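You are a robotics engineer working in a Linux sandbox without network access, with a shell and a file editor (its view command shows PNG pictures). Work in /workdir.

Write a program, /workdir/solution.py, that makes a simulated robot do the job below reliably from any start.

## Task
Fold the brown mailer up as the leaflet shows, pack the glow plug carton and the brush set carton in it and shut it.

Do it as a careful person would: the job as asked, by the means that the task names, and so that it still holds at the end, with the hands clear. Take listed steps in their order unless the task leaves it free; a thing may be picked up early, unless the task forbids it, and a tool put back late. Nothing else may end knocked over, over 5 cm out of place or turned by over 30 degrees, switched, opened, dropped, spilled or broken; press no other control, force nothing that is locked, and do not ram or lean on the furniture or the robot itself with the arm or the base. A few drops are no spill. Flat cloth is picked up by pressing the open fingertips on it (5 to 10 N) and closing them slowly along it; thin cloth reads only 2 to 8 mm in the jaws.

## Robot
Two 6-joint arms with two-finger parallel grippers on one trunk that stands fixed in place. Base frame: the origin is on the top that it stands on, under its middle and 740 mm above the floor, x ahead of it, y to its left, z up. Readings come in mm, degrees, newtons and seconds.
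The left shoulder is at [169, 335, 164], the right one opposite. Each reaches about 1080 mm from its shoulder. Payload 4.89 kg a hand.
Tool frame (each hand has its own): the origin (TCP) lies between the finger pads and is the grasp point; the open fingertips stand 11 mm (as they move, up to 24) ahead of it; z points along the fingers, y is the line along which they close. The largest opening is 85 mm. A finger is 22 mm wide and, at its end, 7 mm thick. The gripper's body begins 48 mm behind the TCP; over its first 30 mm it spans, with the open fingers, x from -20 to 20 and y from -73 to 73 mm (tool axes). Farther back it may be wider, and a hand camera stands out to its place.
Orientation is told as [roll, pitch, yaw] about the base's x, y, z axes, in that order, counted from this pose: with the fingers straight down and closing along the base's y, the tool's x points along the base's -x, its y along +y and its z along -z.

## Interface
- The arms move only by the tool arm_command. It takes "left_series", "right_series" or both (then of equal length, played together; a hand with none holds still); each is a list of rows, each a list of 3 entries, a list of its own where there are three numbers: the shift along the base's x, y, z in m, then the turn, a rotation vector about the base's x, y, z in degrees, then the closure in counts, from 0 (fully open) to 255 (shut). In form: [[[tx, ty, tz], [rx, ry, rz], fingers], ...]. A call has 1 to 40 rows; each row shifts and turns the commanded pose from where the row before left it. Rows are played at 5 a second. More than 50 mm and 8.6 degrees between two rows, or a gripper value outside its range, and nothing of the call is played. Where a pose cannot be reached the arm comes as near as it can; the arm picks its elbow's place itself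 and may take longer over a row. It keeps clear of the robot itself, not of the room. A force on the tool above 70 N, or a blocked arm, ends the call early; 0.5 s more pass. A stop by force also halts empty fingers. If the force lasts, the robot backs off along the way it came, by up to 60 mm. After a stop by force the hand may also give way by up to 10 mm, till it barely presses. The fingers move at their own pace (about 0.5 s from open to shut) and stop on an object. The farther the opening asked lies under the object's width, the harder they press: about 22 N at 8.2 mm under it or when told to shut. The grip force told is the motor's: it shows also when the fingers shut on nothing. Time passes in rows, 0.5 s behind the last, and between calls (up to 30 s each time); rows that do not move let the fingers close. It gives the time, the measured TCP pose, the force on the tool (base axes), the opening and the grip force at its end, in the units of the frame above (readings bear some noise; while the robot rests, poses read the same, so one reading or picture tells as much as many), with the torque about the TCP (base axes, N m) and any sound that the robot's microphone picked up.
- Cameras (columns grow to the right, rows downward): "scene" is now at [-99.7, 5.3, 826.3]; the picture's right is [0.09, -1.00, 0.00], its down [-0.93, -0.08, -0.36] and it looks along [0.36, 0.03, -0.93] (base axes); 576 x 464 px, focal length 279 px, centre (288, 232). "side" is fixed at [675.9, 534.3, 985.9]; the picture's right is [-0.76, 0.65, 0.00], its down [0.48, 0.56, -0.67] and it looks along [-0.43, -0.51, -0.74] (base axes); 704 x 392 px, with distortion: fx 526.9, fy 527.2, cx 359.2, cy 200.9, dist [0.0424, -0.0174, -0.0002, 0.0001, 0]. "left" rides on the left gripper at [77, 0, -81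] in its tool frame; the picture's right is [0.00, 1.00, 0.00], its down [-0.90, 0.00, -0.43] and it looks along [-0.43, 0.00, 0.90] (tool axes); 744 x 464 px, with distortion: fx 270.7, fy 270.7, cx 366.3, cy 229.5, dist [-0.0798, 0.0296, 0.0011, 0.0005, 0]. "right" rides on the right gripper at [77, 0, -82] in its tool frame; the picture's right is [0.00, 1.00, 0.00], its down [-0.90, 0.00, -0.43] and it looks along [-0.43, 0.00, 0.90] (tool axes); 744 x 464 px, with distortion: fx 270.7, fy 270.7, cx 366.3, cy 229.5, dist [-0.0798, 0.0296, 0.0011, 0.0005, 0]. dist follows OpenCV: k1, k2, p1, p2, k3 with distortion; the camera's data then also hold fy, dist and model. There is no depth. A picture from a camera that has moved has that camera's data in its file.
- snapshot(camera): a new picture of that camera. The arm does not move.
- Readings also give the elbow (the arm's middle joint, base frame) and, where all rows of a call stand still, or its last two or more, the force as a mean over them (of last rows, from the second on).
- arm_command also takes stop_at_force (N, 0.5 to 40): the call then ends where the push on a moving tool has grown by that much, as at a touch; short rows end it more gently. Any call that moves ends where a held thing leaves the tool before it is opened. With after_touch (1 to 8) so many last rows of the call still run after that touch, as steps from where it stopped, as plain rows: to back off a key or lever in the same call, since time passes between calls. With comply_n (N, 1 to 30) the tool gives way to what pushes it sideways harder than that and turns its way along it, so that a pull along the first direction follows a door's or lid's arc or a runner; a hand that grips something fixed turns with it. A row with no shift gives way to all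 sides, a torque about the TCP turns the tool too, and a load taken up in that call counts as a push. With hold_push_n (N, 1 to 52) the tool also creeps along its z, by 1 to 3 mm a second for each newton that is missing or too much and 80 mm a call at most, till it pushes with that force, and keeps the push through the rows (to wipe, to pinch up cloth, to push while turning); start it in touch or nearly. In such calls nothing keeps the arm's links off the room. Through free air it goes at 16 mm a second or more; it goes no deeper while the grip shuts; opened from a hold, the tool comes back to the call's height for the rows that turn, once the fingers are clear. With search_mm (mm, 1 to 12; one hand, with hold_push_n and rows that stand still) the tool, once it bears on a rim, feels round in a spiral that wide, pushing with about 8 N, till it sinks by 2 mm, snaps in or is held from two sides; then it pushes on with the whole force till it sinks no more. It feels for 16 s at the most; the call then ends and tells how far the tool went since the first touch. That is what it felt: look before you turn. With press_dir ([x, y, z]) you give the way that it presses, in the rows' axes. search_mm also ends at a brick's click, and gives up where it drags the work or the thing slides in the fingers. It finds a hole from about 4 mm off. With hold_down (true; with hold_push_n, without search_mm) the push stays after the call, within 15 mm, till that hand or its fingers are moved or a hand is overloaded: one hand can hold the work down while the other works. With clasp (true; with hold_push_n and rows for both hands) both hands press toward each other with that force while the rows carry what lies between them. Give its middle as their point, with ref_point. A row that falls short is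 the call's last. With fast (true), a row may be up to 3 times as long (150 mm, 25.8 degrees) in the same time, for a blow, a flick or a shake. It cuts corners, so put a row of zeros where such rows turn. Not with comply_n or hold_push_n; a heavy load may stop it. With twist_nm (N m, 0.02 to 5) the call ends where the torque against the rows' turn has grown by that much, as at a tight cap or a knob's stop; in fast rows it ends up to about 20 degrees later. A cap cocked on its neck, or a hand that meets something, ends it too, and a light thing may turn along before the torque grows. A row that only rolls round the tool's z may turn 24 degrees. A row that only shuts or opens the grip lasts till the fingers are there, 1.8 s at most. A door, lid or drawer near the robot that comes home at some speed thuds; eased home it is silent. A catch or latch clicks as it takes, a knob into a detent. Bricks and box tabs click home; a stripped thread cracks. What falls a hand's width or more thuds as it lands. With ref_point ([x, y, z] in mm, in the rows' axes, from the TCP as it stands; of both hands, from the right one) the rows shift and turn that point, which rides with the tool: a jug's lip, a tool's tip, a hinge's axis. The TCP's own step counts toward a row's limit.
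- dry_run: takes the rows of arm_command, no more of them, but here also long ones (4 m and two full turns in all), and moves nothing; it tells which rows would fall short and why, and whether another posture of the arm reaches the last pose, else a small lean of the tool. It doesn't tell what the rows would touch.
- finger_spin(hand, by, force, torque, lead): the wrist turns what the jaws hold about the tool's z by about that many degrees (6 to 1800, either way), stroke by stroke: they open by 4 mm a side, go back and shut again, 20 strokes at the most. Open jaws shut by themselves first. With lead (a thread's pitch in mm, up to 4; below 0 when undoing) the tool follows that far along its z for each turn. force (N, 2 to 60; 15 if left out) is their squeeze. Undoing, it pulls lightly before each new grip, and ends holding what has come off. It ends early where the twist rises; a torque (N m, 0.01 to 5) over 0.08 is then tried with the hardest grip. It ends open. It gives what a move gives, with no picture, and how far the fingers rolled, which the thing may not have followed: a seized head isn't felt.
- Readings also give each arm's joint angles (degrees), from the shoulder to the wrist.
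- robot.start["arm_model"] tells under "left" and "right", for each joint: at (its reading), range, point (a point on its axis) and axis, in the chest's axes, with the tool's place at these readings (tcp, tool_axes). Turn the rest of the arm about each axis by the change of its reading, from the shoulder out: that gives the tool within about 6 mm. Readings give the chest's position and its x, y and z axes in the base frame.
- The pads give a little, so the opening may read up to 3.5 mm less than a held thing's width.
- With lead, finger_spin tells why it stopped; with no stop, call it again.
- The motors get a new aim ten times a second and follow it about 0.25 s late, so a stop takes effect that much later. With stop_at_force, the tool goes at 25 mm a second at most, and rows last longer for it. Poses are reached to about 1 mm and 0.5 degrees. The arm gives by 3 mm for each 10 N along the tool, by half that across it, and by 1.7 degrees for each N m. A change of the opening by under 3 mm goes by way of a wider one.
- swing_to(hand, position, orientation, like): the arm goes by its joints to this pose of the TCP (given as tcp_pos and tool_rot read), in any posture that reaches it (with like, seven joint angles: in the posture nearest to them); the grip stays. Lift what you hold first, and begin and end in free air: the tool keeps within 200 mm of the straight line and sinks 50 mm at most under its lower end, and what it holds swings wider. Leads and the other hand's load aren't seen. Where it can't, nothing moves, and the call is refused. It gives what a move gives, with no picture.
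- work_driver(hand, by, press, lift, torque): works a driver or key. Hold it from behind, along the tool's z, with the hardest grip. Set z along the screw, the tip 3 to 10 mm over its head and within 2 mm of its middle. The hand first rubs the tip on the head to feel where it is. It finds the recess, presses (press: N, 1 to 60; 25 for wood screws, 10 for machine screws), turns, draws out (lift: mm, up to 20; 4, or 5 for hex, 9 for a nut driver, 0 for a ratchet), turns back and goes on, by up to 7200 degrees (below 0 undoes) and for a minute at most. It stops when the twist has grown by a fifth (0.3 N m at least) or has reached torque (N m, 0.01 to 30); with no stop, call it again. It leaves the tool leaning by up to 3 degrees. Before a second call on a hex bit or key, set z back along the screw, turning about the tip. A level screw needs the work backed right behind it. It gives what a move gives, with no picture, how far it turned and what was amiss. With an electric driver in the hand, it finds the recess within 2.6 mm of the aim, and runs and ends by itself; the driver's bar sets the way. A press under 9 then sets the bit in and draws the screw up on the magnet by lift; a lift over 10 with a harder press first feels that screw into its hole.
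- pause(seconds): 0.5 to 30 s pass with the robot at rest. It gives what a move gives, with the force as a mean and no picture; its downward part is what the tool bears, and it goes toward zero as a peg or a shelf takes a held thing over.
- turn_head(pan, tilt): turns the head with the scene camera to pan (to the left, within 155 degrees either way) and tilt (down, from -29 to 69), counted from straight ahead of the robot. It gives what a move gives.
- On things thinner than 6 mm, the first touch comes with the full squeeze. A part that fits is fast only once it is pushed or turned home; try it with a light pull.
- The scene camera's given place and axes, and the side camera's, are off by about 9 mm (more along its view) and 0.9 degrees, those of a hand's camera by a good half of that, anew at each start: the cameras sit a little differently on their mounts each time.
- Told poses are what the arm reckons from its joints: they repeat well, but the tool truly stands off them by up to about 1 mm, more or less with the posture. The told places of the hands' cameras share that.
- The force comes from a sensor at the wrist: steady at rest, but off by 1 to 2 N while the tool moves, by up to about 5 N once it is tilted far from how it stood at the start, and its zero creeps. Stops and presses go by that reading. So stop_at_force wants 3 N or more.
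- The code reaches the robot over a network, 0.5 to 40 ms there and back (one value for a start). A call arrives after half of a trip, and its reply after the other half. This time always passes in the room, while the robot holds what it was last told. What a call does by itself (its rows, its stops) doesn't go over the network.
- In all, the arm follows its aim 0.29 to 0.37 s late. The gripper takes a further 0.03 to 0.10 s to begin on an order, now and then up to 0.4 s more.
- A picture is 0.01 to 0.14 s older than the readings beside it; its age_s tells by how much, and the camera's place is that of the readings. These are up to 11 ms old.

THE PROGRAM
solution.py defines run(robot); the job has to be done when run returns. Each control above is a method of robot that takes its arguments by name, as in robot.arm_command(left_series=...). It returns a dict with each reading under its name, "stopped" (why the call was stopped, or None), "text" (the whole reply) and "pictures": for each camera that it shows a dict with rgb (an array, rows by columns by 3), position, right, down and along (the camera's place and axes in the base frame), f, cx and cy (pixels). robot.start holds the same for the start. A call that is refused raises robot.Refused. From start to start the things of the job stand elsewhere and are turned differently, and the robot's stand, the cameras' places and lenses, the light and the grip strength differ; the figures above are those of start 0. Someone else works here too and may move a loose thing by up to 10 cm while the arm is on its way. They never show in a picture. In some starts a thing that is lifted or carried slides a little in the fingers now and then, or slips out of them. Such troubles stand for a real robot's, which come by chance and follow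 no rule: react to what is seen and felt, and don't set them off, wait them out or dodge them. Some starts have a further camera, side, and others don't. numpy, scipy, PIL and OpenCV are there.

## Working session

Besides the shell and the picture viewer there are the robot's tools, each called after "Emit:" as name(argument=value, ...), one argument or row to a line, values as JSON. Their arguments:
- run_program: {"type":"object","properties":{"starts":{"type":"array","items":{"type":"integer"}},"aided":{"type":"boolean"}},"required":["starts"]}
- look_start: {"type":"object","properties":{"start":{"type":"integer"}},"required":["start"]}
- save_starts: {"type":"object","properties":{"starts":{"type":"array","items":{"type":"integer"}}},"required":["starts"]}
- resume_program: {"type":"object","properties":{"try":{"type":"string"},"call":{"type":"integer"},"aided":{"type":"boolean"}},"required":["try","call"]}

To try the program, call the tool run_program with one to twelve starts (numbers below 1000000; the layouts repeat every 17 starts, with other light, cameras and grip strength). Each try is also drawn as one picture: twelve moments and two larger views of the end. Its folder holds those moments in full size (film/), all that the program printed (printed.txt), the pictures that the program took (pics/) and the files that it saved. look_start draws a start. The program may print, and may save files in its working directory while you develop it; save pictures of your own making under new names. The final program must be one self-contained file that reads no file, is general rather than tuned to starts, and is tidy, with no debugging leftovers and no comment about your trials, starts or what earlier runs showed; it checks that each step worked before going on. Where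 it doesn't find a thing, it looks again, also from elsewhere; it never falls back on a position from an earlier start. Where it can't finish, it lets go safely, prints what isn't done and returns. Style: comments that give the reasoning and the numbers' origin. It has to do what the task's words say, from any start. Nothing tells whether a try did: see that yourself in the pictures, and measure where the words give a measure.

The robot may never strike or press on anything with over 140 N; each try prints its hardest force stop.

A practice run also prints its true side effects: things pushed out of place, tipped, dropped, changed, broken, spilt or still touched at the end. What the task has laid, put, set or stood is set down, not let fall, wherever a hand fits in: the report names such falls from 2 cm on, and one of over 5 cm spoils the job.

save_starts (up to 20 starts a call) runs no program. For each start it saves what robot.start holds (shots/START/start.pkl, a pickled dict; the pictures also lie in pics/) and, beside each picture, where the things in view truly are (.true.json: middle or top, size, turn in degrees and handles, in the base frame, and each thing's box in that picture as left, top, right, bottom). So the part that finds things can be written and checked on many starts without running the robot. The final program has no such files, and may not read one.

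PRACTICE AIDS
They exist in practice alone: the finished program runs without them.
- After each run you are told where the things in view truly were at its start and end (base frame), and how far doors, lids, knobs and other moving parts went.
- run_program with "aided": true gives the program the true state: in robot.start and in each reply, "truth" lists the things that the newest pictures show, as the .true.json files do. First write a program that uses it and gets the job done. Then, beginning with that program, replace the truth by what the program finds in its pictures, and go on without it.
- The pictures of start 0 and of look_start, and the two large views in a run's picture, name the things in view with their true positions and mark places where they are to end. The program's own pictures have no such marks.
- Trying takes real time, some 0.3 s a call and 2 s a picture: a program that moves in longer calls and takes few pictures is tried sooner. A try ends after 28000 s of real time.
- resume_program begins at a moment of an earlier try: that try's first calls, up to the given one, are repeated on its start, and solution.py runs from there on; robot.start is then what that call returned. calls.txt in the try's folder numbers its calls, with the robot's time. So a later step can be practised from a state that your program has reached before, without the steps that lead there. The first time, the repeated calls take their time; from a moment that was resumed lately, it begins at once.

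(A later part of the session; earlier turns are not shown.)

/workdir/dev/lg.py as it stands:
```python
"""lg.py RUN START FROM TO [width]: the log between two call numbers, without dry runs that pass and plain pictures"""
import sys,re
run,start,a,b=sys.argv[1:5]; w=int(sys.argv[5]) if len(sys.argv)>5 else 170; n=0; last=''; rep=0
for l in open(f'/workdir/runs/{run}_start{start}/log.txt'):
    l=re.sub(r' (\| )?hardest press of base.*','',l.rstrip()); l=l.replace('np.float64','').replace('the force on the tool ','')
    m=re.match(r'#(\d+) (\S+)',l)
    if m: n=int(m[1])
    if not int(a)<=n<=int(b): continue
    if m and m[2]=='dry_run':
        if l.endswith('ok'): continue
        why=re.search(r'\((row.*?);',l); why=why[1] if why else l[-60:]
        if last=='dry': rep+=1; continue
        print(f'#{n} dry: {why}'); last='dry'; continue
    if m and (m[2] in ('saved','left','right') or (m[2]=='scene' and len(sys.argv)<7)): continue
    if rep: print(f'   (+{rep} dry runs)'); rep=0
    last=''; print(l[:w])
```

```bash
cd /workdir; cat src/d_see.py
```

```text
# ---------------------------------------------------------------- pictures

def colour_masks(rgb):
    """Hues as measured: mat 170-188, card 30-35, yellow carton 38-46, blue carton 215-219."""
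    hsv = cv2.cvtColor(cv2.GaussianBlur(rgb, (0, 0), 0.8).astype(np.float32) / 255, cv2.COLOR_RGB2HSV)
    hue, saturation, value = np.moveaxis(hsv, 2, 0)
    return {'mat': (abs(hue - 177) < 22) & (saturation > 0.14),
            'card': (abs(hue - 31) < 14) & (saturation > 0.24) & (saturation < 0.57),
            'white': (saturation < 0.2) & (value > 1.15 * np.median(value)),
            'yellow': (abs(hue - 44) < 12) & (saturation > 0.57),
            'blue': (abs(hue - 220) < 12) & (saturation > 0.42)}


class View:
    """A picture with its camera, its colours and the pixels that the robot itself hides."""

    def __init__(self, name, picture, links, error=np.zeros(6)):
        """error: the shift and turn by which the camera truly sits off its told place."""
        self.name, self.error, rgb = name, error, np.ascontiguousarray(picture['rgb'], np.uint8)
        self.position, self.shape = vec(*picture['position']), rgb.shape[:2]
        self.axes = np.array([picture[k] for k in ('right', 'down', 'along')], float).T
        self.focal = vec(picture['f'], picture.get('fy', picture['f']))
        self.centre, self.dist = vec(picture['cx'], picture['cy']), picture.get('dist', np.zeros(5))
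        self.picture, self.links, self.rgb = picture, links, rgb  # dev
        masks = self.masks = colour_masks(rgb)
        # Red minus blue falls sharply at the card's edge, and hardly at a shadow's.
        self.warmth = cv2.GaussianBlur(rgb[..., 0].astype(np.float32) - rgb[..., 2], (0, 0), 0.7)
        hidden = np.zeros(self.shape, np.uint8)
        for first, last, radius in zip(*links):
            balls = np.linspace(first, last, 30)
            for ball in balls[norm(balls - self.position) > radius + 25]:
                pixels, ahead = self.project(ball + (radius + 8) * BALL, clip=True)
                if ahead.any():
                    cv2.fillConvexPoly(hidden, cv2.convexHull(pixels[ahead].astype(np.int32)), 1)
        clear = masks['clear'] = hidden == 0
        # For or against a thing being in a pixel. Beyond the mat, brown may as well be the floor.
        mat, table = ndimage.binary_erosion(masks['mat'] & clear), np.zeros(self.shape, np.float32)
        wide = cv2.findNonZero(ndimage.binary_opening(mat, iterations=2).astype(np.uint8))
        if wide is not None:
            cv2.fillConvexPoly(table, cv2.convexHull(wide), 1)
        self.evidence = {'card': masks['card'] * clear * table - mat}
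        for colour in ('yellow', 'blue'):
            printed = np.select([masks[colour], masks['mat'] | masks['card']], [1, -1], 0.3) * clear
            self.evidence[colour] = cv2.GaussianBlur(printed.astype(np.float32), (0, 0), 1)

    def project(self, points, clip=False):
        """Pixels of these points, and which are in the picture."""
        local = ((points - self.position) @ self.axes - self.error[:3]) @ turn(self.error[3:])
        ahead = local[..., 2] > 5
        flat = local[..., :2] / np.maximum(local[..., 2:], 5)
        x, y, rr = flat[..., 0], flat[..., 1], np.minimum(dot(flat, flat), 3.5)
        k1, k2, p1, p2, k3 = self.dist
        flat = flat * (1 + rr * (k1 + rr * (k2 + rr * k3)))[..., None]
        flat += np.stack([2 * p1 * x * y + p2 * (rr + 2 * x * x), p1 * (rr + 2 * y * y) + 2 * p2 * x * y], -1)
        pixels = self.centre + self.focal * flat - 0.5
        size = vec(*self.shape[::-1])
        return pixels, ahead if clip else ahead & ((pixels > 2) & (pixels < size - 3)).all(-1)

    def under(self, image, points):
        """The image's values where these points show; 0 for those outside it."""
        pixels, inside = self.project(points)
        return sample(image, pixels) * inside

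    def shows(self, points, colour):
        return self.under(self.masks[colour] & self.masks['clear'], points)


def sample(image, pixels):
    return image[tuple(np.clip(pixels[..., i] + 0.5, 0, image.shape[1 - i] - 1).astype(int) for i in (1, 0))]


BALL = np.array([cosd(up) * heading(a) + sind(up) * UP for up in range(-75, 90, 30) for a in range(0, 360, 30)])


# ---------------------------------------------------------------- fitting the mailer's model to pictures
# A state is the mailer's place, then its fold angles, then each camera's error.

FOLDS = list(PANELS)[1:]
CAMERAS = ('scene', *HANDS)
RIMS = [rim_points(panel.outline, 7) for panel in PANELS.values()]
OWNER = np.concatenate([[i] * len(rim[0]) for i, rim in enumerate(RIMS)])
RIM, OUTWARD = (np.vstack(part) for part in zip(*RIMS))
# For each rim point: on the card's two faces, and 1 mm farther along the rim.
RIM_MARKS = np.stack([RIM, RIM + CARD * UP, RIM + np.cross(UP, OUTWARD)])


def rim_marks(place, folds):
    rotation, shift = (np.array(part)[OWNER] for part in zip(*placed(folds).values()))
    return Frame(*place).world(np.einsum('nij,...nj->...ni', rotation, RIM_MARKS) + shift)


def face_points(folds):
    """Points spread evenly over the card, in the mailer's frame."""
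    grid = [(x, y) for x in steps(-112, 275, 18) for y in steps(-218, 218, 18)]
    return np.array([rotation @ vec(*point, CARD) + shift for name, (rotation, shift) in placed(folds).items() for point in grid
                     if cv2.pointPolygonTest(np.float32(PANELS[name].outline), point, False) > 0])


def silhouette(view, marks):
    mask = np.zeros(view.shape, np.uint8)
    pixels = np.clip(view.project(marks[:2])[0] * 8, -2e4, 2e4).astype(np.int32)
    for i in range(len(PANELS)):
        cv2.fillConvexPoly(mask, cv2.convexHull(pixels[:, OWNER == i].reshape(-1, 2)), 1, shift=3)
    return mask


def support(views, place, folds):
    """The card-coloured area within the model's outline, less all other area there (square cm)."""
    marks = rim_marks(place, folds)
    if marks[0, :, 2].min() < -8:
        return -np.inf
    return sum(view.evidence['card'][silhouette(view, marks) > 0].sum() * (norm(marks[0].mean(0) - view.position) / view.focal[0]) ** 2
               for view in views) / 100


def searched(views, colour, points, place, reach, swing, spacings):
    """The place within reach and swing of the given one that puts most of the points on the colour,
    and the mean evidence for it."""
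    for spacing in spacings:
        shifts = steps(-reach, reach, spacing)
        tried = [place + np.array(list(itertools.product(shifts, shifts, [a]))) for a in steps(-swing, swing, spacing / 2)]
        scores = np.array([sum(view.under(view.evidence[colour], carried(places, points)).mean(1) for view in views) for places in tried])
        place, reach, swing = np.vstack(tried)[scores.argmax()], spacing, spacing
    return place, scores.max()


def mailer_near(views, place, folds, reach, swing):
    return searched(views, 'card', face_points(folds), place, reach, swing, (np.clip(reach / 10, 8, 18), 4))[0]


def carton_in(views, carton, table):
    """The carton's place, or None. Of the patches of its colour on the table, the one that best fills
    its outline and does not reach beyond it."""
    size, found = vec(*carton.size), []
    rim, outward = rim_points(carton_corners(carton)[:, :2], 12)
    hull = np.vstack([rim - outward, rim - outward + size * UP, rim / 2 + size * UP])
    for patch in blobs(np.any([view.shows(PLAN + size * UP, carton.colour) for view in views], 0) & table, 500)[:4]:
        place, score = searched(views, carton.colour, hull, PLAN[patch].mean(0), 42, 90, (14, 5, 1.5))
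        filling, beyond = (max(view.shows(carried(place[None], points), carton.colour).mean() for view in views)
                           for points in (0.7 * rim + size * UP, rim + 30 * outward))
        if filling > 0.25 and beyond < 0.25 and score > 0.25:
            found.append((score, place))
    return max(found, key=lambda one: one[0])[1] if found else None


def in_box(view, f, carton):
    """Whether the box holds a patch of the carton's colour as large as a tenth of its top."""
    floor = f.world([(x, y, 30) for x in steps(-44, 44, 4) for y in steps(-76, 76, 4)])
    in_box.share = 16 * view.shows(floor, carton.colour).sum() / (carton.size[0] * carton.size[1])  # dev
    return 16 * view.shows(floor, carton.colour).sum() > carton.size[0] * carton.size[1] / 10


def edges(view, marks, reach):
    """For the rim points on the model's outline, the card's edge within reach (pixels) in the picture:
    each point's face and number, its outward normal, and how far out the edge is on that normal."""
    pixels, inside = view.project(marks)
    along = pixels[2] - pixels[0]
    normal = along[:, ::-1] * (1, -1) / np.maximum(norm(along), 1e-6)[:, None]
    mask, distance = silhouette(view, marks), norm(marks[0] - view.position)
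    normal *= np.where(sample(mask, pixels[0] + 4 * normal), -1, 1)[:, None]
    face = (dot(pixels[1] - pixels[0], normal) > 0).astype(int)
    start = pixels[face, np.arange(len(face))]
    free = ~sample(mask, start + vec(1.6, 3, 5)[:, None, None] * normal).any(0)
    index = np.flatnonzero(free & inside[0] & (norm(along) > 0.2 * view.focal[0] / distance))
    start, normal = start[index], normal[index]
    offsets = steps(-reach - 1, reach + 1, 0.25)
    lines = start[:, None] + offsets[:, None] * normal[:, None]
    profile = ndimage.map_coordinates(view.warmth, np.moveaxis(lines, 2, 0)[::-1], order=1, mode='nearest')
    fall = profile[:, :-8] - profile[:, 8:]
    best = np.argmax(fall, 1)
    found = start + offsets[4 + best, None] * normal
    inner, outer = found - 3 * normal, found + 3 * normal
    good = (fall.max(1) > 14) & (abs(offsets[4 + best]) < reach)
    good &= sample(view.masks['card'], inner) & sample(view.masks['mat'], outer)
    return face[index][good], index[good], normal[good], dot(found, normal)[good]


def fitted(views, state, given, spread):
    """Gauss-Newton on the outline's edges; spread is how far each figure may be off the given one.
    Returns the state and the number of edge points that it explains."""
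    def marks(state):
        for view in views:
            view.error = state[-18:].reshape(3, 6)[CAMERAS.index(view.name)]
        return rim_marks(state[:3], dict(zip(FOLDS, state[3:])))

    def misses(state):
        points = marks(state)
        return np.concatenate([dot(view.project(points[face, index])[0], normal) - out
                               for view, (face, index, normal, out) in zip(views, found)])
    free = np.eye(len(state))[spread > 0]
    for reach in (10, 7, 5, 4, 3, 3):
        points = marks(state)
        found = [edges(view, points, reach) for view in views]
        for _ in range(2):
            miss = misses(state)
            slopes = np.array([(misses(state + 0.05 * unit) - miss) / 0.05 for unit in free])
            weighted, prior = slopes / (1 + (4 * miss / reach) ** 2), (free @ spread) ** -2.0
            inverse = np.linalg.inv(weighted @ slopes.T + np.diag(prior))
            state = state - inverse @ (weighted @ miss + prior * (free @ (state - given))) @ free
    return state, int((abs(misses(state)) < 1).sum())


def blank_in(views, table):
    """Roughly where the flat blank lies; a part of it may be under an arm."""
    card = np.any([view.under(view.evidence['card'], PLAN) > 0 for view in views], 0) & table
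    patches = blobs(ndimage.binary_opening(card, iterations=2), 8000)
    if not patches:
        raise Trouble('the mailer was not found')
    return mailer_near(views, PLAN[patches[0]].mean(0), {}, 170, 180)


def calibrated(views, place):
    """The flat blank's place and the cameras' errors, whose spreads are those that the robot's data name.
    Each camera starts from the shift that it shows on its own."""
    flat, errors = np.zeros(len(FOLDS)), []
    for name in CAMERAS:
        own = [view for view in views if view.name == name][-1:]
        errors += [(place - mailer_near(own, place, {}, 48, 4)) * (1, 1, 0) @ own[0].axes, np.zeros(3)]
    spread = np.concatenate([(30, 30, 10), flat, (5, 5, 12, 0.5, 0.5, 0.5), (3, 3, 8, 0.3, 0.3, 0.3) * 2])
    state, given = np.concatenate([place, flat, *errors]), np.concatenate([place, flat, np.zeros(18)])
    for _ in range(2):
        state, edge_count = fitted(views, state, given, spread)
    if edge_count < 500:
        raise Trouble("the blank's outline was not found")
    calibrated.n = edge_count  # dev
    return state[:3], state[-18:]


def refolded(views, place, folds):
    """Try each crease at other angles. It takes a clear gain to leave the angle that is expected."""
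    for name in FOLDS:
        angles = np.array([folds[name], *range(-30, 131, 10)])
        scores = np.array([support(views, place, {**folds, name: a}) for a in angles])
        folds = {**folds, name: angles[np.argmax(scores - 6 * (angles != angles[0]) - abs(angles - angles[0]) / 10)]}
    return folds


def mailer_in(views, place, folds, errors):
    """The mailer's place and folds, starting from the expected ones; None if no outline fits.
    Somebody may have moved it by 100 mm, or a slide gone wrong, so the search widens twice."""
    spread = np.concatenate([(10, 10, 5), np.full(len(FOLDS), 4), np.zeros(18)])
    for reach, swing in ((16, 6), (130, 45), (300, 180)):
        found = mailer_near(views, place, folds, reach, swing), folds
        for _ in range(2):
            state = np.concatenate([found[0], list(found[1].values()), errors])
            state, edge_count = fitted(views, state, state, spread)
            found = state[:3], refolded(views, state[:3], dict(zip(FOLDS, state[3:].round())))
        marks = rim_marks(*found)
        covered = np.concatenate([view.evidence['card'][silhouette(view, marks) > 0] for view in views])
        mailer_in.stats = edge_count, (covered < 0).sum() / max(1, (covered > 0).sum())  # dev
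        if edge_count > 60 and (covered < 0).sum() < 0.025 * (covered > 0).sum():
            return found


# ---------------------------------------------------------------- the table and what stands on it

CELL = 5
CORNER = vec(-500, -850, 0)
PLAN = CORNER + CELL * np.moveaxis(np.indices((270, 340, 1)), 0, -1)[:, :, 0]


def seen(views, colour):
    return np.any([view.shows(PLAN, colour) for view in views], 0)


def filled(points):
    """The convex hull of these points, on the plan."""
    mask = np.zeros(PLAN.shape[:2], np.uint8)
    cells = np.round((points - CORNER)[:, 1::-1] / CELL).astype(np.int32)
    return cv2.fillConvexPoly(mask, cv2.convexHull(cells), 1) > 0


def blobs(mask, least):
    """The patches of a plan mask that are larger than `least` square millimetres, largest first."""
    labels, count = ndimage.label(mask)
    sizes = np.bincount(labels.ravel())
    return [labels == i for i in sorted(range(1, count + 1), key=lambda i: -sizes[i]) if sizes[i] * CELL ** 2 > least]


def grown(mask, by):
    return ndimage.distance_transform_edt(~mask) * CELL <= by


def lookup(field, points):
    cells = np.round((points - CORNER) / CELL).astype(int)
    return field[tuple(np.clip(cells[..., i], 0, n - 1) for i, n in enumerate(field.shape))]


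class Room:
    """Where the table ends and how far everything else is from any point above it."""

    def __init__(self, views):
        self.mat = ndimage.binary_opening(seen(views, 'mat'), iterations=2)
        near = [patch for patch in blobs(self.mat, 8000) if norm(PLAN[patch]).min() < 600]
        if not near:
            raise Trouble('the table was not found')
        table = filled(PLAN[np.any(near, 0)])
        self.inside = CELL * (ndimage.distance_transform_edt(table) - ndimage.distance_transform_edt(~table))
        self.height = self.arranged = self.flat = self.free = None

    def furnish(self, views, covered):
        """covered: the part of the plan that the mailer and the cartons cover."""
        self.height = np.zeros(covered.shape)
        strange = seen(views, 'clear') & ~seen(views, 'mat') & ~grown(covered, 15) & (self.inside > 25)
        # The leaflet leans back from its foot by 36 degrees; the other things count as 110 mm high.
        sheets = blobs(ndimage.binary_opening(strange & seen(views, 'white')), 3000)
        if sheets:
            pieces = [sheet for sheet in sheets if norm(PLAN[sheet].mean(0) - PLAN[sheets[0]].mean(0)) < 380]
            leaflet = filled(PLAN[np.any(pieces, 0)])
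            depths = [dot(PLAN, heading(a)) - dot(PLAN[leaflet], heading(a)).min() for a in range(-40, 41, 2)]
            behind_foot = max(depths, key=lambda depth: (depth[leaflet] < 15).sum())
            self.height = np.clip(1.38 * (behind_foot + CELL), 0, 270) * grown(leaflet, CELL)
            strange &= ~grown(leaflet, 25)
        for patch in blobs(ndimage.binary_opening(strange, iterations=3), 1500):
            self.height[patch] = 110
        self.arrange([])

    def arrange(self, footprints, blank=None):
        """Work the distances out anew, with cartons and the flat blank on these parts of the plan."""
        height = np.max([self.height] + [25 * footprint for footprint in footprints], 0)
        taken = height > 0 if blank is None else (height > 0) | blank
        self.flat = CELL * ndimage.distance_transform_edt(~taken) - CELL / 2
        if not np.array_equal(height, self.arranged):
            solid = height[..., None] > CELL * np.arange(66)
            self.free = CELL * ndimage.distance_transform_edt(~solid).astype(np.float32) - CELL / 2
        self.arranged = height
```

```bash
cd /workdir; cat src/a_geom.py; cat dev/full.py dev/build.py
```

```text
import contextlib
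import itertools
from collections import namedtuple

import cv2
import numpy as np
from scipy import ndimage, sparse
from scipy.sparse.csgraph import dijkstra
from scipy.spatial.transform import Rotation

# ---------------------------------------------------------------- geometry (mm, degrees)

HANDS = ('left', 'right')
OTHER = {'left': 'right', 'right': 'left'}
SIGN = {'left': 1, 'right': -1}
UP = np.array([0., 0., 1.])


def vec(*values):
    return np.array(values, float)


def sind(a):
    return np.sin(np.radians(a))


def cosd(a):
    return np.cos(np.radians(a))


def atand(y, x):
    return np.degrees(np.arctan2(y, x))


def wrap(a):
    return (a + 180) % 360 - 180


def dot(a, b):
    return np.einsum('...i,...i', a, b)


def norm(a):
    return np.sqrt(dot(a, a))


def heading(a):
    return np.stack([cosd(a), sind(a), np.zeros(np.shape(a))], -1)


def turn(rotvec):
    return Rotation.from_rotvec(rotvec, degrees=True).as_matrix()


def steps(first, last, most):
    """Evenly spaced values from first to last, at most `most` apart."""
    return np.linspace(first, last, int(np.ceil(abs(last - first) / most)) + 1)


# A hand's pose: the TCP, the azimuth on which its camera stands, its lean from the vertical
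# (a level vector, in degrees, towards where the wrist goes) and the opening.
Pose = namedtuple('Pose', 'tcp cam lean w')


def tool_axes(cam, lean):
    return turn(np.cross(UP, lean)) @ np.stack([heading(cam), heading(cam - 90), -UP], 1)


def tip_length(w):
    """How far the fingertips stand ahead of the TCP: they swing on links, 11 open to 24 shut."""
    return np.sqrt(57.15 ** 2 - (w / 2 - 5.6) ** 2) - 33.25


class Frame:
    """A frame on the table. With s = -1 its Y is mirrored, so one recipe serves both sides."""

    def __init__(self, x, y, angle, s=1):
        self.origin, self.angle, self.s = vec(x, y, 0), angle, s
        self.place = vec(x, y, angle)
        self.axes = np.stack([heading(angle), s * heading(angle + 90), UP], 1)

    def side(self, s):
        return Frame(*self.place, s)

    def world(self, points):
        return self.origin + np.asarray(points, float) @ self.axes.T

    def local(self, points):
        return (np.asarray(points, float) - self.origin) @ self.axes

    def tip(self, point, cam, w=0, lean=(0, 0), off=(0, 0)):
        """The pose with the fingertips' middle, or the spot `off` from it (tool x, y), at point."""
        cam, lean = self.angle + self.s * cam, self.axes @ vec(*lean, 0)
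        spot = vec(off[0], self.s * off[1], tip_length(w))
        return Pose(self.world(point) - tool_axes(cam, lean) @ spot, cam, lean, w)


HERE = np.zeros((1, 3))


def carried(places, points):
    """The points of a frame, for that frame at each of the places (x, y, angle)."""
    (x, y, angle), (u, v, z) = places.T[..., None], np.asarray(points, float).T
    return np.stack([x + u * cosd(angle) - v * sind(angle), y + u * sind(angle) + v * cosd(angle), z + 0 * x], -1)


def withdrawn(pose, by):
    """The pose drawn back along the fingers."""
    return pose._replace(tcp=pose.tcp - by * tool_axes(pose.cam, pose.lean)[:, 2])


def raised(pose, by):
    return pose._replace(tcp=pose.tcp + by * UP)


# ---------------------------------------------------------------- the mailer
# The blank as measured in pictures of it. Origin: middle of the base, X towards the lid.

CARD = 3.0
Panel = namedtuple('Panel', 'parent hinge azimuth outline')


def make_panels():
    def whole(half):
        return half + [(x, -y) for x, y in half[::-1]]

    panels = {
        'base': Panel(None, None, None, whole([(-54, 90.5), (54, 90.5)])),
        'front': Panel('base', (-54, 0), 180, whole([(-119, 87), (-54, 87)])),
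        'back': Panel('base', (54, 0), 0, whole([(54, 87), (119, 87)])),
        'lid': Panel('back', (119, 0), 0, whole([(119, 80), (224, 80)])),
        'tuck': Panel('lid', (224, 0), 0, whole([(224, 74.5), (270, 74.5), (282, 60)]))}
    ear = [(57.5, 87), (116.5, 87), (115, 113), (101, 137.5), (57.5, 137.5)]
    wing = [(122, 80), (125, 95), (134, 109), (146, 121.5), (165, 135), (198, 135), (217, 80)]
    for s in (1, -1):
        for name, parent, outline in (
                ('front ear', 'front', [(-x, y) for x, y in ear]),
                ('back ear', 'back', ear),
                ('wing', 'lid', wing),
                ('outer', 'base', [(-55.5, 90.5), (55.5, 90.5), (55.5, 155.5), (-55.5, 155.5)]),
                ('top', ('outer', s), [(-55.5, 155.5), (55.5, 155.5), (51.5, 162), (-51.5, 162)]),
                ('inner', ('top', s), [(-51.5, 162), (51.5, 162), (48.5, 225.5), (-48.5, 225.5)])):
            panels[name, s] = Panel(parent, (0, s * outline[0][1]), s * 90, [(x, s * y) for x, y in outline])
    return panels


PANELS = make_panels()


def placed(folds):
    """Each panel's rotation and shift in the mailer's frame, for these fold angles."""
    places = {'base': (np.eye(3), np.zeros(3))}
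    for name, panel in PANELS.items():
        if panel.parent:
            fold = turn(np.cross(heading(panel.azimuth), UP) * folds.get(name, 0))
            hinge = vec(*panel.hinge, CARD / 2)
            rotation, shift = places[panel.parent]
            places[name] = rotation @ fold, rotation @ (hinge - fold @ hinge) + shift
    return places


def rim_points(outline, spacing):
    """Points round a flat outline, and the outward normal at each."""
    points, normals = [], []
    ends = np.array([(*corner, 0) for corner in outline], float)
    for a, b in zip(ends, np.roll(ends, -1, 0)):
        count = int(np.ceil(norm(b - a) / spacing))
        normal = np.cross(b - a, UP) / norm(b - a)
        points += [a + (b - a) * (i + 0.5) / count for i in range(count)]
        normals += [normal * np.sign(normal @ (a - ends.mean(0)))] * count
    return np.array(points), np.array(normals)


def corners(panel):
    return np.pad(PANELS[panel].outline, ((0, 0), (0, 1)))


def card_points(folds, spacing=45):
    """Corners and edge points of all panels, in the mailer's frame."""
    return np.vstack([np.vstack([rim_points(PANELS[name].outline, spacing)[0], corners(name)]) @ rotation.T + shift
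                      for name, (rotation, shift) in placed(folds).items()])
import sys; sys.path.insert(0,'/workdir/dev')
import dbg
def run(robot): dbg.dev_run(robot)
"""src/*.py without the lines marked '# dev' -> solution.py"""
import glob
parts=['\n'.join(l for l in open(f).read().split('\n') if not l.endswith('# dev')).strip('\n') for f in sorted(glob.glob('/workdir/src/*.py'))]
open('/workdir/solution.py','w').write('\n\n\n'.join(parts)+'\n')
```

```bash
cd /workdir; cat dev/dbg.py | head -150; ls runs/085_start26 | head -30; python3 dev/lg.py 085 26 60 130 260 | head -90
```

```text
"""development harness: loads src/*.py into one namespace and adds logging / truth"""
import glob,re,time
for _f in sorted(glob.glob('/workdir/src/*.py')): exec(compile(open(_f).read(),_f,'exec'))
np.set_printoptions(precision=1,suppress=True,linewidth=200)
TN={'front wall':'front','back wall':'back','lid':'lid','tuck flap':'tuck'}
for _n,_s in (('left',1),('right',-1)):
    for _a,_b in (('front ear','front ear'),('back ear','back ear'),('lid wing','wing'),('outer wall','outer'),('wall top','top'),('inner wall','inner')): TN[_n+' '+_a]=(_b,_s)
def short(n): return n if isinstance(n,str) else ''.join(w[0] for w in n[0].split())+'+-'[n[1]<0]
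def extra(text): return ' | '.join(l for l in text.split('\n') if not l.startswith(('time','left_','right_','chest','head pan','left joint','right joint','truth','stops so')))[:170]
class Spy:
    def __init__(s,robot):
        s.robot=robot; s.start=robot.start; s.Refused=robot.Refused; s.n=0; s.log=open('log.txt','w'); s.truth={}; s.f=Frame(0,0,0); s.folds={}; s.take(robot.start); s.show=False; s.hands=None
    def take(s,r):
        s.new={}
        for t in r.get('truth',[]) or []:
            n=t['name'].replace('brown mailer ',''); s.truth[n]=t
            if n in TN: s.folds[TN[n]]=s.new[TN[n]]=t['now']
            if n=='brown mailer': s.f=Frame(*t['centre'][:2],t['yaw']+90); s.new['pose']=t
    def say(s,line,show=False):
        print(line,file=s.log,flush=True)
        if show or s.show: __import__('builtins').print(line[:200])
    def arm_command(s,**kw):
        r=s.robot.arm_command(**kw); s.n+=1; ex=extra(r['text']).replace('; the commanded pose is now the measured one','')
        for h in HANDS:
            if h+'_series' in kw:
                H=Hands.__new__(Hands); H.reading=r; H.opening={h:0}; F=s.f.side(1)
                s.say(f"#{s.n} {r['time']:.0f}s {h[0]}{len(kw[h+'_series'])} tip{F.local(H.fingertips(h))} F{H.force(h)@F.axes} w{H.width(h)} oF{H.force(OTHER[h])@F.axes} el{r[h+'_joint angles'][3]:.0f} j7 {r[h+'_joint angles'][6]:.0f} {ex}",bool(ex) and 'left the tool' not in ex and 'as much as was asked' not in ex)
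        return r
    def snapshot(s,camera):
        r=s.robot.snapshot(camera=camera); s.n+=1; s.take(r); t=s.new.pop('pose',None)
        s.say(f"#{s.n} {camera} "+' '.join(f'{short(k)}={v:.0f}' for k,v in s.new.items() if abs(v)>1.5)+(f" at{t['centre']} {t['yaw']+90:.0f} tilt{t['tilt']}" if t else ''),s.loud)
        return r
    loud=False; busy=False
    def keep(s,views,folds,frame,found,stats):
        import pickle
        cart={k:(*t['centre'],t['yaw']) for k,t in s.truth.items() if 'carton' in k and 'goal' not in k}
        pickle.dump(dict(views=[(v.name,v.picture,v.links) for v in views],errors=[v.error for v in views],folds=dict(s.folds),place=s.f.place,belief=(dict(folds),frame.place),cartons=cart,found=found),open(f'look{s.n:03d}.pkl','wb'))
        if not found: return s.say(f'#{s.n} LOST {stats}',True)
        p,fo=found
        if not s.truth: s.f=Frame(*p)
        s.say(f"#{s.n} look "+' '.join(f"{short(k)}={v:.0f}"+(f"/{s.folds[k]:.0f}" if abs(s.folds.get(k,v)-v)>3 else '') for k,v in fo.items() if abs(v)>6 or abs(s.folds.get(k,0))>6)+f' at{p.round()} err{s.f.local(p*(1,1,0))[:2]} {wrap(p[2]-s.f.angle):.1f}',s.chatty)
    chatty=False
    def __getattr__(s,name):
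        def call(**kw):
            r=getattr(s.robot,name)(**kw); s.n+=1; s.say(f"#{s.n} {name} "+(r["text"][-150:] if "would fall" in r["text"] else "ok") if name=="dry_run" else f"#{s.n} {name} {kw}"); return r
        return call

def quiet(robot):
    import builtins
    globals()['print']=lambda *a,**k: builtins.print(*a,**k) if 'file' in k or robot.busy else robot.say(' '.join(map(str,a)),str(a[0]).startswith(('Trying again','TROUBLE','Stopped','The mailer')))

def rows_of(last,path):
    rows=[]
    for pose in path:
        change = tool_axes(pose.cam, pose.lean) @ tool_axes(last.cam, last.lean).T
        rows.append([((pose.tcp - last.tcp) / 1000).tolist(), Rotation.from_matrix(change).as_rotvec(degrees=True).tolist(), int(round(255 * (1 - pose.w / 85.2)))])
        last=pose
    return rows

def save(j,robot,name,show=True):
    import pickle,copy
    d={k:v for k,v in j.__dict__.items() if k not in ('robot','hands')}|{'aim':j.hands.aim,'opening':j.hands.opening}
    d['planner']=copy.copy(j.planner); room=d['planner'].room=copy.copy(j.planner.room); room.free=room.arranged=room.flat=None; d['planner'].shapes={}
    import gzip
    pickle.dump(d,gzip.open(f'state_{name}.pkl','wb',1)); robot.say(f'#{robot.n} saved {name}',show)
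def restore(j,path):
    import pickle,gzip
    try: d=pickle.load(gzip.open(path,'rb'))
    except OSError: d=pickle.load(open(path,'rb'))
    j.hands.aim=d.pop('aim'); j.hands.opening=d.pop('opening'); j.__dict__.update(d); j.planner.room.arranged=None; j.arrange()

def dev_run(robot,state=None,first=0,n0=0):
    """the program's own run(), logged; with state: from that saved state and stage on"""
    robot=Spy(robot); quiet(robot); robot.n=n0; t0=time.time()
    look,persist,survey=Job.look,Job.persist,Job.survey
    def look2(j): look(j); save(j,robot,robot.n,False)
    count=[0]
    def persist2(j,advance,tries):
        count[0]+=1
        if count[0]>first: persist(j,advance,tries); robot.say(f'#{robot.n} {advance.__name__} done {time.time()-t0:.0f}s',advance.__name__ in ('next_wall','next_side','shut_lid'))
    def survey2(j):
        if state: restore(j,state)
        else: survey(j); save(j,robot,robot.n,False)
    Job.look,Job.persist,Job.survey=look2,persist2,survey2
    run(robot)
calls.txt
film
film.png
log.txt
look019.pkl
look083.pkl
look093.pkl
look1169.pkl
look1551.pkl
look1933.pkl
look2315.pkl
look2697.pkl
look3079.pkl
look3461.pkl
look3843.pkl
look405.pkl
look4225.pkl
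look4607.pkl
look787.pkl
pics
printed.txt
solution.py
state_1169.pkl
state_1551.pkl
state_19.pkl
state_1933.pkl
state_2315.pkl
state_2697.pkl
state_3079.pkl
state_3461.pkl
#60 dry: row 8: the arm would meet the robot's body
#62 61s r30 tip[-154.9 -545.6  357. ] F[ 0.7 -0.3  0.4] w0.0 oF[ 0.5 -0.4  0.9] el101 j7 -1
#64 64s l12 tip[469.7 280.  319.8] F[ 2.5  3.1 -0.5] w0.0 oF[-0.2  0.8  0.1] el99 j7 24
#65 dry: row 4: the arm would meet the robot's body
#67 71s r29 tip[112.  296.6  58.2] F[ 0.5 -0.6  0.3] w76.0 oF[ 3.5  2.4 -1.4] el110 j7 7
hover [ 82.6 140.5  66.9] [ 83.9 141.1  66.8]
#70 72s r1 tip[113.7 297.   43.2] F[0.5 0.1 0.3] w76.0 oF[ 3.5  2.1 -1.4] el110 j7 7
#71 74s r6 tip[113.7 297.2  13.1] F[ 0.6 -0.8  0.3] w76.0 oF[ 3.9  2.6 -1.2] el112 j7 7
#72 76s r1 tip[113.7 297.    7. ] F[ 0.2 -0.4 -0.1] w52.1 oF[ 3.4  2.1 -0.9] el112 j7 7
#73 77s r1 tip[113.5 296.5  36.4] F[ 0.1 -0.2 -1.9] w52.1 oF[ 3.2  2.3 -1.6] el110 j7 7
#75 82s r21 tip[  16.7 -422.1   37.7] F[ 0.3 -0.4 -0.8] w52.1 oF[ 2.5  1.9 -1.4] el147 j7 -5
#76 84s r6 tip[  17.  -422.5    8.3] F[ 0.  -0.1 -1. ] w52.1 oF[ 2.7  1.8 -1.6] el149 j7 -5
#77 85s r1 tip[  17.  -422.6   14.7] F[ 0.9 -0.6  0.3] w76.4 oF[ 2.6  2.1 -1.5] el149 j7 -5
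#78 86s r2 tip[  16.3 -422.3   60. ] F[ 0.2 -0.1 -0.2] w76.4 oF[ 2.4  2.3 -1.7] el146 j7 -5
#80 90s r13 tip[ 164.9 -247.5  320.9] F[-0.4 -2.7  1.6] w0.0 oF[ 2.6  2.7 -1.5] el99 j7 24
#83 look  at[ 135. -174.   30.] err[-0.  -1.1] 0.3
#83 next_parking done 170s
push left [  67.5 -145.5   24.8] [-16.2  19.1   0. ]
#85 103s l33 tip[  74.2 -153.7   42.5] F[0.1 0.5 0. ] w0.0 oF[-0.4 -1.4  1.8] el80 j7 -88
#88 108s l12 tip[  63.9 -121.7   42.2] F[ 0.6  0.2 -0.1] w0.0 oF[ 0.2 -1.9  2.3] el86 j7 -87
#90 115s l33 tip[470.  280.3 319.2] F[ 3.1  1.9 -1.5] w0.0 oF[ 0.6 -2.   1.5] el99 j7 24
#93 look  at[ 130. -169.   30.] err[ 0.4 -1.1] 0.2
push left [  67.5 -145.5   24.8] [-77.5  91.6   0. ]
#95 126s l33 tip[  74.  -153.    41.5] F[0.2 0.1 0.6] w0.0 oF[ 0.5 -1.7  1.6] el82 j7 -87
#98 130s l19 tip[  62.7 -118.6    3.1] F[ 0.5 -1.7  4.2] w0.0 oF[ 0.8 -1.8  1.9] el90 j7 -86 left hand out of reach, approached as far as the arm can: row 8 (row 8: the arm would meet the other arm; short by 7.0 mm and 0.0 degrees)
Trying again: the left arm fell short
#99 dry: row 1: the arm would meet the other arm
   (+2 dry runs)
#102 131s l2 tip[  62.6 -118.5    3.1] F[ 0.3 -1.8  3.7] w0.0 oF[ 0.8 -1.6  1.9] el90 j7 -86 left hand out of reach, approached as far as the arm can: row 2 (row 2: the arm would meet the other arm; short by 15.0 mm and 0.0 degrees)
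#103 dry: row 1: the arm would meet the other arm
```

```bash
cd /workdir; grep -n "^#9[3-9]\|^#10[0-9] " runs/085_start26/log.txt | cut -c1-250; sed -n 90,102p runs/085_start26/calls.txt | cut -c1-250; cat dev/chain.py | head -80
```

```text
105:#93 right  at[129.0, -168.0, 2.0] 30 tilt0
106:#93 look  at[ 130. -169.   30.] err[ 0.4 -1.1] 0.2
107:#93 saved 93
109:#94 dry_run ok
110:#95 126s l33 tip[  74.  -153.    41.5] F[0.2 0.1 0.6] w0.0 oF[ 0.5 -1.7  1.6] el82 j7 -87 
111:#96 scene  at[129.0, -168.0, 2.0] 30 tilt0
112:#97 right  at[129.0, -168.0, 2.0] 30 tilt0
113:#98 130s l19 tip[  62.7 -118.6    3.1] F[ 0.5 -1.7  4.2] w0.0 oF[ 0.8 -1.8  1.9] el90 j7 -86 left hand out of reach, approached as far as the arm can: row 8 (row 8: the arm would meet the other arm; short by 7.0 mm and 0.0 degrees)
115:#99 dry_run would fall short: row 1 (row 1: the arm would meet the other arm; short by 110.0 mm and 0.0 degrees; another posture of the arm reaches the last pose)
116:#100 dry_run .0 mm and 0.0 degrees; no clear posture reaches the last pose from here; it does with the tool turned by [13.0, 8.0, 0.0] degrees about the base axes)
117:#101 dry_run .0 mm and 0.0 degrees; no clear posture reaches the last pose from here; it does with the tool turned by [13.0, 8.0, 0.0] degrees about the base axes)
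118:#102 131s l2 tip[  62.6 -118.5    3.1] F[ 0.3 -1.8  3.7] w0.0 oF[ 0.8 -1.6  1.9] el90 j7 -86 left hand out of reach, approached as far as the arm can: row 2 (row 2: the arm would meet the other arm; short by 15.0 mm and 0.0 degrees)
119:#103 dry_run ll short: row 1, 2, 3, 4 (row 1: the arm would meet the other arm; short by 83.0 mm and 0.0 degrees; another posture of the arm reaches the last pose)
120:#104 dry_run l short: row 1, 2, 3, 4 (row 1: the arm would meet the other arm; short by 108.0 mm and 0.0 degrees; another posture of the arm reaches the last pose)
121:#105 dry_run hort: row 1, 2, 3, 4, 5 (row 1: the arm would meet the other arm; short by 103.0 mm and 0.0 degrees; another posture of the arm reaches the last pose)
122:#106 dry_run ll short: row 1, 2, 3, 4 (row 1: the arm would meet the other arm; short by 83.0 mm and 0.0 degrees; another posture of the arm reaches the last pose)
123:#107 dry_run l short: row 1, 2, 3, 4 (row 1: the arm would meet the other arm; short by 108.0 mm and 0.0 degrees; another posture of the arm reaches the last pose)
124:#108 dry_run hort: row 1, 2, 3, 4, 5 (row 1: the arm would meet the other arm; short by 103.0 mm and 0.0 degrees; another posture of the arm reaches the last pose)
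125:#109 dry_run  fall short: row 1, 2, 3 (row 1: the arm would meet the other arm; short by 83.0 mm and 0.0 degrees; another posture of the arm reaches the last pose)
954:#930 dry_run 8, 9, 10, 11, 12, 13, 14 (row 8: the arm would meet the other arm; short by 57.0 mm and 3.0 degrees; another posture of the arm reaches the last pose)
955:#931 dry_run 8, 9, 10, 11, 12, 13, 14 (row 8: the arm would meet the other arm; short by 55.0 mm and 3.0 degrees; another posture of the arm reaches the last pose)
956:#932 dry_run ow 2, 3, 4, 5, 6, 7, 8 (row 2: the arm would meet the other arm; short by 109.0 mm and 15.0 degrees; another posture of the arm reaches the last pose)
957:#933 dry_run ow 2, 3, 4, 5, 6, 7, 8 (row 2: the arm would meet the other arm; short by 109.0 mm and 15.0 degrees; another posture of the arm reaches the last pose)
958:#934 dry_run 9, 10, 11, 12, 13, 14, 15 (row 3: the arm would meet the other arm; short by 4.0 mm and 1.0 degrees; another posture of the arm reaches the last pose)
959:#935 dry_run , 10, 11, 12, 13, 14, 15 (row 4: the arm would meet the other arm; short by 82.0 mm and 9.0 degrees; another posture of the arm reaches the last pose)
960:#936 dry_run , 5, 6, 7, 8, 9, 10, 11 (row 2: the arm would meet the other arm; short by 70.0 mm and 21.0 degrees; another posture of the arm reaches the last pose)
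961:#937 dry_run  5, 6, 7, 8, 9, 10, 11 (row 2: the arm would meet the other arm; short by 104.0 mm and 21.0 degrees; another posture of the arm reaches the last pose)
962:#938 dry_run 8, 9, 10, 11, 12, 13, 14 (row 3: the arm would meet the other arm; short by 31.0 mm and 3.0 degrees; another posture of the arm reaches the last pose)
963:#939 dry_run 8, 9, 10, 11, 12, 13, 14 (row 3: the arm would meet the other arm; short by 41.0 mm and 5.0 degrees; another posture of the arm reaches the last pose)
964:#940 dry_run , 10, 11, 12, 13, 14, 15 (row 6: the arm would meet the other arm; short by 36.0 mm and 2.0 degrees; another posture of the arm reaches the last pose)
965:#941 dry_run , 10, 11, 12, 13, 14, 15 (row 5: the arm would meet the other arm; short by 15.0 mm and 2.0 degrees; another posture of the arm reaches the last pose)
966:#942 dry_run ll short: row 1, 2, 3, 4 (row 1: the arm would meet the other arm; short by 83.0 mm and 0.0 degrees; another posture of the arm reaches the last pose)
967:#943 dry_run l short: row 1, 2, 3, 4 (row 1: the arm would meet the other arm; short by 108.0 mm and 0.0 degrees; another posture of the arm reaches the last pose)
968:#944 dry_run hort: row 1, 2, 3, 4, 5 (row 1: the arm would meet the other arm; short by 103.0 mm and 0.0 degrees; another posture of the arm reaches the last pose)
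969:#945 dry_run ll short: row 1, 2, 3, 4 (row 1: the arm would meet the other arm; short by 83.0 mm and 0.0 degrees; another posture of the arm reaches the last pose)
970:#946 dry_run l short: row 1, 2, 3, 4 (row 1: the arm would meet the other arm; short by 108.0 mm and 0.0 degrees; another posture of the arm reaches the last pose)
971:#947 dry_run hort: row 1, 2, 3, 4, 5 (row 1: the arm would meet the other arm; short by 103.0 mm and 0.0 degrees; another posture of the arm reaches the last pose)
972:#948 dry_run  fall short: row 1, 2, 3 (row 1: the arm would meet the other arm; short by 83.0 mm and 0.0 degrees; another posture of the arm reaches the last pose)
973:#949 dry_run fall short: row 1, 2, 3 (row 1: the arm would meet the other arm; short by 108.0 mm and 0.0 degrees; another posture of the arm reaches the last pose)
974:#950 dry_run hort: row 1, 2, 3, 4, 5 (row 1: the arm would meet the other arm; short by 103.0 mm and 0.0 degrees; another posture of the arm reaches the last pose)
975:#951 dry_run short: row 1, 2, 3, 4, 5 (row 1: the arm would meet the other arm; short by 83.0 mm and 0.0 degrees; another posture of the arm reaches the last pose)
976:#952 dry_run t: row 1, 2, 3, 4, 5, 6 (row 1: the arm would meet the other arm; short by 108.0 mm and 0.0 degrees; another posture of the arm reaches the last pose)
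977:#953 dry_run  1, 2, 3, 4, 5, 6, 7, 8 (row 1: the arm would meet the other arm; short by 103.0 mm and 0.0 degrees; another posture of the arm reaches the last pose)
978:#954 dry_run  fall short: row 1, 2, 3 (row 1: the arm would meet the other arm; short by 83.0 mm and 0.0 degrees; another posture of the arm reaches the last pose)
979:#955 dry_run l short: row 1, 2, 3, 4 (row 1: the arm would meet the other arm; short by 108.0 mm and 0.0 degrees; another posture of the arm reaches the last pose)
980:#956 dry_run hort: row 1, 2, 3, 4, 5 (row 1: the arm would meet the other arm; short by 103.0 mm and 0.0 degrees; another posture of the arm reaches the last pose)
981:#957 dry_run  fall short: row 1, 2, 3 (row 1: the arm would meet the other arm; short by 87.0 mm and 0.0 degrees; another posture of the arm reaches the last pose)
982:#958 dry_run would fall short: row 1 (row 1: the arm would meet the other arm; short by 103.0 mm and 0.0 degrees; another posture of the arm reaches the last pose)
983:#959 dry_run  fall short: row 1, 2, 3 (row 1: the arm would meet the other arm; short by 87.0 mm and 0.0 degrees; another posture of the arm reaches the last pose)
984:#960 dry_run would fall short: row 1 (row 1: the arm would meet the other arm; short by 103.0 mm and 0.0 degrees; another posture of the arm reaches the last pose)
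985:#961 dry_run uld fall short: row 1, 2 (row 1: the arm would meet the other arm; short by 87.0 mm and 0.0 degrees; another posture of the arm reaches the last pose)
986:#962 dry_run would fall short: row 1 (row 1: the arm would meet the other arm; short by 103.0 mm and 0.0 degrees; another posture of the arm reaches the last pose)
987:#963 dry_run ll short: row 1, 2, 3, 4 (row 1: the arm would meet the other arm; short by 87.0 mm and 0.0 degrees; another posture of the arm reaches the last pose)
988:#964 dry_run ld fall short: row 1, 2 (row 1: the arm would meet the other arm; short by 103.0 mm and 0.0 degrees; another posture of the arm reaches the last pose)
989:#965 dry_run uld fall short: row 1, 2 (row 1: the arm would meet the other arm; short by 87.0 mm and 0.0 degrees; another posture of the arm reaches the last pose)
990:#966 dry_run would fall short: row 1 (row 1: the arm would meet the other arm; short by 103.0 mm and 0.0 degrees; another posture of the arm reaches the last pose)
991:#967 dry_run ort: row 2, 3, 4, 5, 6 (row 2: the arm would meet the other arm; short by 107.0 mm and 13.0 degrees; another posture of the arm reaches the last pose)
992:#968 dry_run ort: row 2, 3, 4, 5, 6 (row 2: the arm would meet the other arm; short by 107.0 mm and 13.0 degrees; another posture of the arm reaches the last pose)
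993:#969 dry_run ort: row 2, 3, 4, 5, 6 (row 2: the arm would meet the other arm; short by 106.0 mm and 13.0 degrees; another posture of the arm reaches the last pose)
994:#970 dry_run  6, 7, 9, 10, 11, 12, 13 (row 4: the arm would meet the other arm; short by 79.0 mm and 6.0 degrees; another posture of the arm reaches the last pose)
995:#971 dry_run  6, 7, 9, 10, 11, 12, 13 (row 4: the arm would meet the other arm; short by 22.0 mm and 2.0 degrees; another posture of the arm reaches the last pose)
996:#972 dry_run t: row 9, 10, 11, 12, 13 (row 9: the arm would meet the other arm; short by 76.0 mm and 2.0 degrees; another posture of the arm reaches the last pose)
997:#973 dry_run rt: row 4, 5, 6, 7, 8, 9 (row 4: the arm would meet the other arm; short by 18.0 mm and 1.0 degrees; another posture of the arm reaches the last pose)
998:#974 dry_run rt: row 4, 5, 6, 7, 8, 9 (row 4: the arm would meet the other arm; short by 17.0 mm and 1.0 degrees; another posture of the arm reaches the last pose)
999:#975 dry_run rt: row 4, 5, 6, 7, 8, 9 (row 4: the arm would meet the other arm; short by 17.0 mm and 1.0 degrees; another posture of the arm reaches the last pose)
1000:#976 dry_run  7, 8, 9, 10, 11, 12, 13 (row 3: the arm would meet the other arm; short by 18.0 mm and 1.0 degrees; another posture of the arm reaches the last pose)
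1001:#977 dry_run  6, 8, 9, 10, 11, 12, 13 (row 4: the arm would meet the other arm; short by 52.0 mm and 3.0 degrees; another posture of the arm reaches the last pose)
1002:#978 dry_run  row 8, 9, 10, 11, 12, 13 (row 8: the arm would meet the other arm; short by 4.0 mm and 0.0 degrees; another posture of the arm reaches the last pose)
1003:#979 dry_run t: row 9, 10, 11, 12, 13 (row 9: the arm would meet the other arm; short by 42.0 mm and 1.0 degrees; another posture of the arm reaches the last pose)
1004:#980 dry_run rt: row 8, 9, 10, 11, 12 (row 8: the arm would meet the other arm; short by 42.0 mm and 1.0 degrees; another posture of the arm reaches the last pose)
1005:#981 dry_run rt: row 8, 9, 10, 11, 12 (row 8: the arm would meet the other arm; short by 40.0 mm and 1.0 degrees; another posture of the arm reaches the last pose)
1006:#982 dry_run ort: row 2, 3, 4, 5, 6 (row 2: the arm would meet the other arm; short by 107.0 mm and 13.0 degrees; another posture of the arm reaches the last pose)
1007:#983 dry_run ort: row 2, 3, 4, 5, 6 (row 2: the arm would meet the other arm; short by 107.0 mm and 13.0 degrees; another posture of the arm reaches the last pose)
1008:#984 dry_run , 7, 8, 9, 10, 11, 12, 13 (row 3: the arm would meet the other arm; short by 6.0 mm and 0.0 degrees; another posture of the arm reaches the last pose)
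1009:#985 dry_run  7, 8, 9, 10, 11, 12, 13 (row 4: the arm would meet the other arm; short by 73.0 mm and 5.0 degrees; another posture of the arm reaches the last pose)
1010:#986 dry_run rt: row 4, 5, 6, 7, 8, 9 (row 4: the arm would meet the other arm; short by 19.0 mm and 1.0 degrees; another posture of the arm reaches the last pose)
1011:#987 dry_run rt: row 4, 5, 6, 7, 8, 9 (row 4: the arm would meet the other arm; short by 19.0 mm and 1.0 degrees; another posture of the arm reaches the last pose)
1012:#988 dry_run  7, 8, 9, 10, 11, 12, 13 (row 3: the arm would meet the other arm; short by 31.0 mm and 2.0 degrees; another posture of the arm reaches the last pose)
1013:#989 dry_run  7, 8, 9, 10, 11, 12, 13 (row 3: the arm would meet the other arm; short by 27.0 mm and 2.0 degrees; another posture of the arm reaches the last pose)
1014:#990 dry_run  row 10, 11, 12, 13, 14 (row 10: the arm would meet the other arm; short by 85.0 mm and 3.0 degrees; another posture of the arm reaches the last pose)
1015:#991 dry_run  row 10, 11, 12, 13, 14 (row 10: the arm would meet the other arm; short by 87.0 mm and 3.0 degrees; another posture of the arm reaches the last pose)
1016:#992 dry_run 12, 13, 14 (row 8: the arm can't take that pose from this posture; short by 64.0 mm and 4.0 degrees; another posture of the arm reaches the last pose)
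1017:#993 dry_run ow 2, 3, 4, 5, 6, 7, 8 (row 2: the arm would meet the other arm; short by 109.0 mm and 15.0 degrees; another posture of the arm reaches the last pose)
1018:#994 dry_run ow 2, 3, 4, 5, 6, 7, 8 (row 2: the arm would meet the other arm; short by 109.0 mm and 15.0 degrees; another posture of the arm reaches the last pose)
1019:#995 dry_run ow 2, 3, 4, 5, 6, 7, 8 (row 2: the arm would meet the other arm; short by 109.0 mm and 15.0 degrees; another posture of the arm reaches the last pose)
1020:#996 dry_run 8, 9, 10, 11, 12, 13, 14 (row 4: the arm would meet the other arm; short by 76.0 mm and 9.0 degrees; another posture of the arm reaches the last pose)
1021:#997 dry_run 8, 9, 10, 11, 12, 13, 14 (row 4: the arm would meet the other arm; short by 17.0 mm and 2.0 degrees; another posture of the arm reaches the last pose)
1022:#998 dry_run 8, 9, 10, 11, 12, 13, 14 (row 8: the arm would meet the other arm; short by 33.0 mm and 2.0 degrees; another posture of the arm reaches the last pose)
1023:#999 dry_run , 5, 6, 7, 8, 9, 10, 11 (row 2: the arm would meet the other arm; short by 36.0 mm and 21.0 degrees; another posture of the arm reaches the last pose)
90 115.3 s arm_command
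91 115.3 s snapshot
92 115.4 s snapshot
93 115.5 s snapshot
94 118.7 s dry_run
95 126.0 s arm_command
96 126.0 s snapshot
97 126.1 s snapshot
98 130.1 s arm_command
99 130.1 s dry_run
100 130.1 s dry_run
101 130.1 s dry_run
102 131.2 s arm_command
"""plans the whole folding offline for saved starts"""
import sys; sys.path.insert(0,'/workdir/dev')
from off import start,Still,links_of,foot
from dbg import *
import dbg
dbg.print=lambda *a,**k: None
class J(Job):
    def __init__(j,n,dx=0):
        d,T=start(n); Job.__init__(j,Still(d)); m=T['brown mailer']; j.frame=Frame(*(vec(*m['centre'][:2],m['yaw']+90)+dx))
        views=[View('scene',d['pictures']['scene'],links_of(j.hands))]
        room=Room(views); j.planner=Planner(room)
        room.furnish(views,np.any([j.blank()]+[foot(T[k]) for k in ('glow plug carton','brush set carton') if k in T],0))
        if 'leaflet' in T:
            t=T['leaflet']; L=Frame(*t['centre'][:2],t['yaw']+90); q=L.local(PLAN)
            room.height=np.maximum(room.height,np.where((abs(q[...,0])<97)&(abs(q[...,1])<215),(q[...,0]+97)*1.37,0))
        j.cartons={CARTONS[0]:vec(360,-510,320),CARTONS[1]:vec(360,510,220)}; j.arrange(); j.out=[f'{n}:']
    def look(j): pass
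    def slide(j,panel,grip,places):
        h=front_handle_needs if panel=='front' else tuck_handle_needs
        b=min(j.planner.margins(h,j.folds,*grip[1:],between(a,c,20)).min() for a,c in zip(places,places[1:]))
        j.frame=Frame(*places[-1]); j.out.append(f'>{grip.hand[0]}{len(places)-1}({b:.0f})'+','.join(str(int(v)) for v in j.frame.place))
    def prepare(j,step,then=None):
        try: r=Job.prepare(j,step,then)
        finally:
            w=j.planner.ways(step._replace(folds=dict(j.folds)),j.frame)[0]; j.out.append(f'{step.needs.__name__[:-6]}{w.s:+d}{w.hand[0]}={w.margin:.0f}'+'!!!'*int(w.margin<3))
        return r
    def lift_edge(j,panel,needs,then=None): j.prepare(Step(needs,None),then); j.folds[panel]=38
    def square_front(j,then): j.prepare(Step(front_needs,None),then); j.folds.update({'front':90,('front ear',1):-32,('front ear',-1):-32})
    def square_back(j): j.prepare(Step(back_needs,None),Step(side_needs,STANDING)); j.folds.update({'front':80,'back':91,'tuck':8,('back ear',1):-34,('back ear',-1):-34})
    def first_edge(j):
        edges=[Step(needs,dict(j.folds)) for needs in (front_edge_needs,tuck_edge_needs)]
        for _ in range(5):
            front,tuck=(j.planner.ways(step,j.frame)[0].margin for step in edges)
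            push=max(tuck,front)<ENOUGH and j.planner.push(j.frame,edges)
            if not push: break
            h,way=push; sp=j.frame.local(way[2].tcp); j.frame=Frame(*shoved(j.frame,sp*vec(1,1,0),way[3].tcp-way[2].tcp)); j.out.append(f'push{h[0]}')
        j.lift_edge(*(('tuck',tuck_edge_needs) if tuck>=min(front,ENOUGH) else ('front',front_edge_needs)))
    def all(j):
        while j.next_wall(): pass
        sides=(1,-1)
        while sides:
            h,f,_=j.prepare(Step(side_needs,None,sides)); sides=tuple(s for s in sides if s!=f.s)
            j.folds.update({(n,f.s):90 for n in (*EARS,*FLAP,'wing')},front=90)
        j.prepare(Step(open_needs,None),Step(shut_needs,{**j.folds,**OPEN})); j.folds.update(OPEN)
        j.out.append('pack'+'/'.join(f"{max(j.planner.free_margin(h,[p,raised(p,95)])[0] for p in [pack_pose(j.frame,CARTONS[0],c) for c in (90,-90)]):.0f}" for h in HANDS))
        j.prepare(Step(shut_needs,None))
if __name__=='__main__':
    import builtins
    for n in map(int,sys.argv[1:]):
        t=time.time(); j=J(n)
        try: j.all()
        except Trouble as e: j.out.append('FAIL '+str(e))
        builtins.print(' '.join(j.out),f'{time.time()-t:.0f}s',flush=True)
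```

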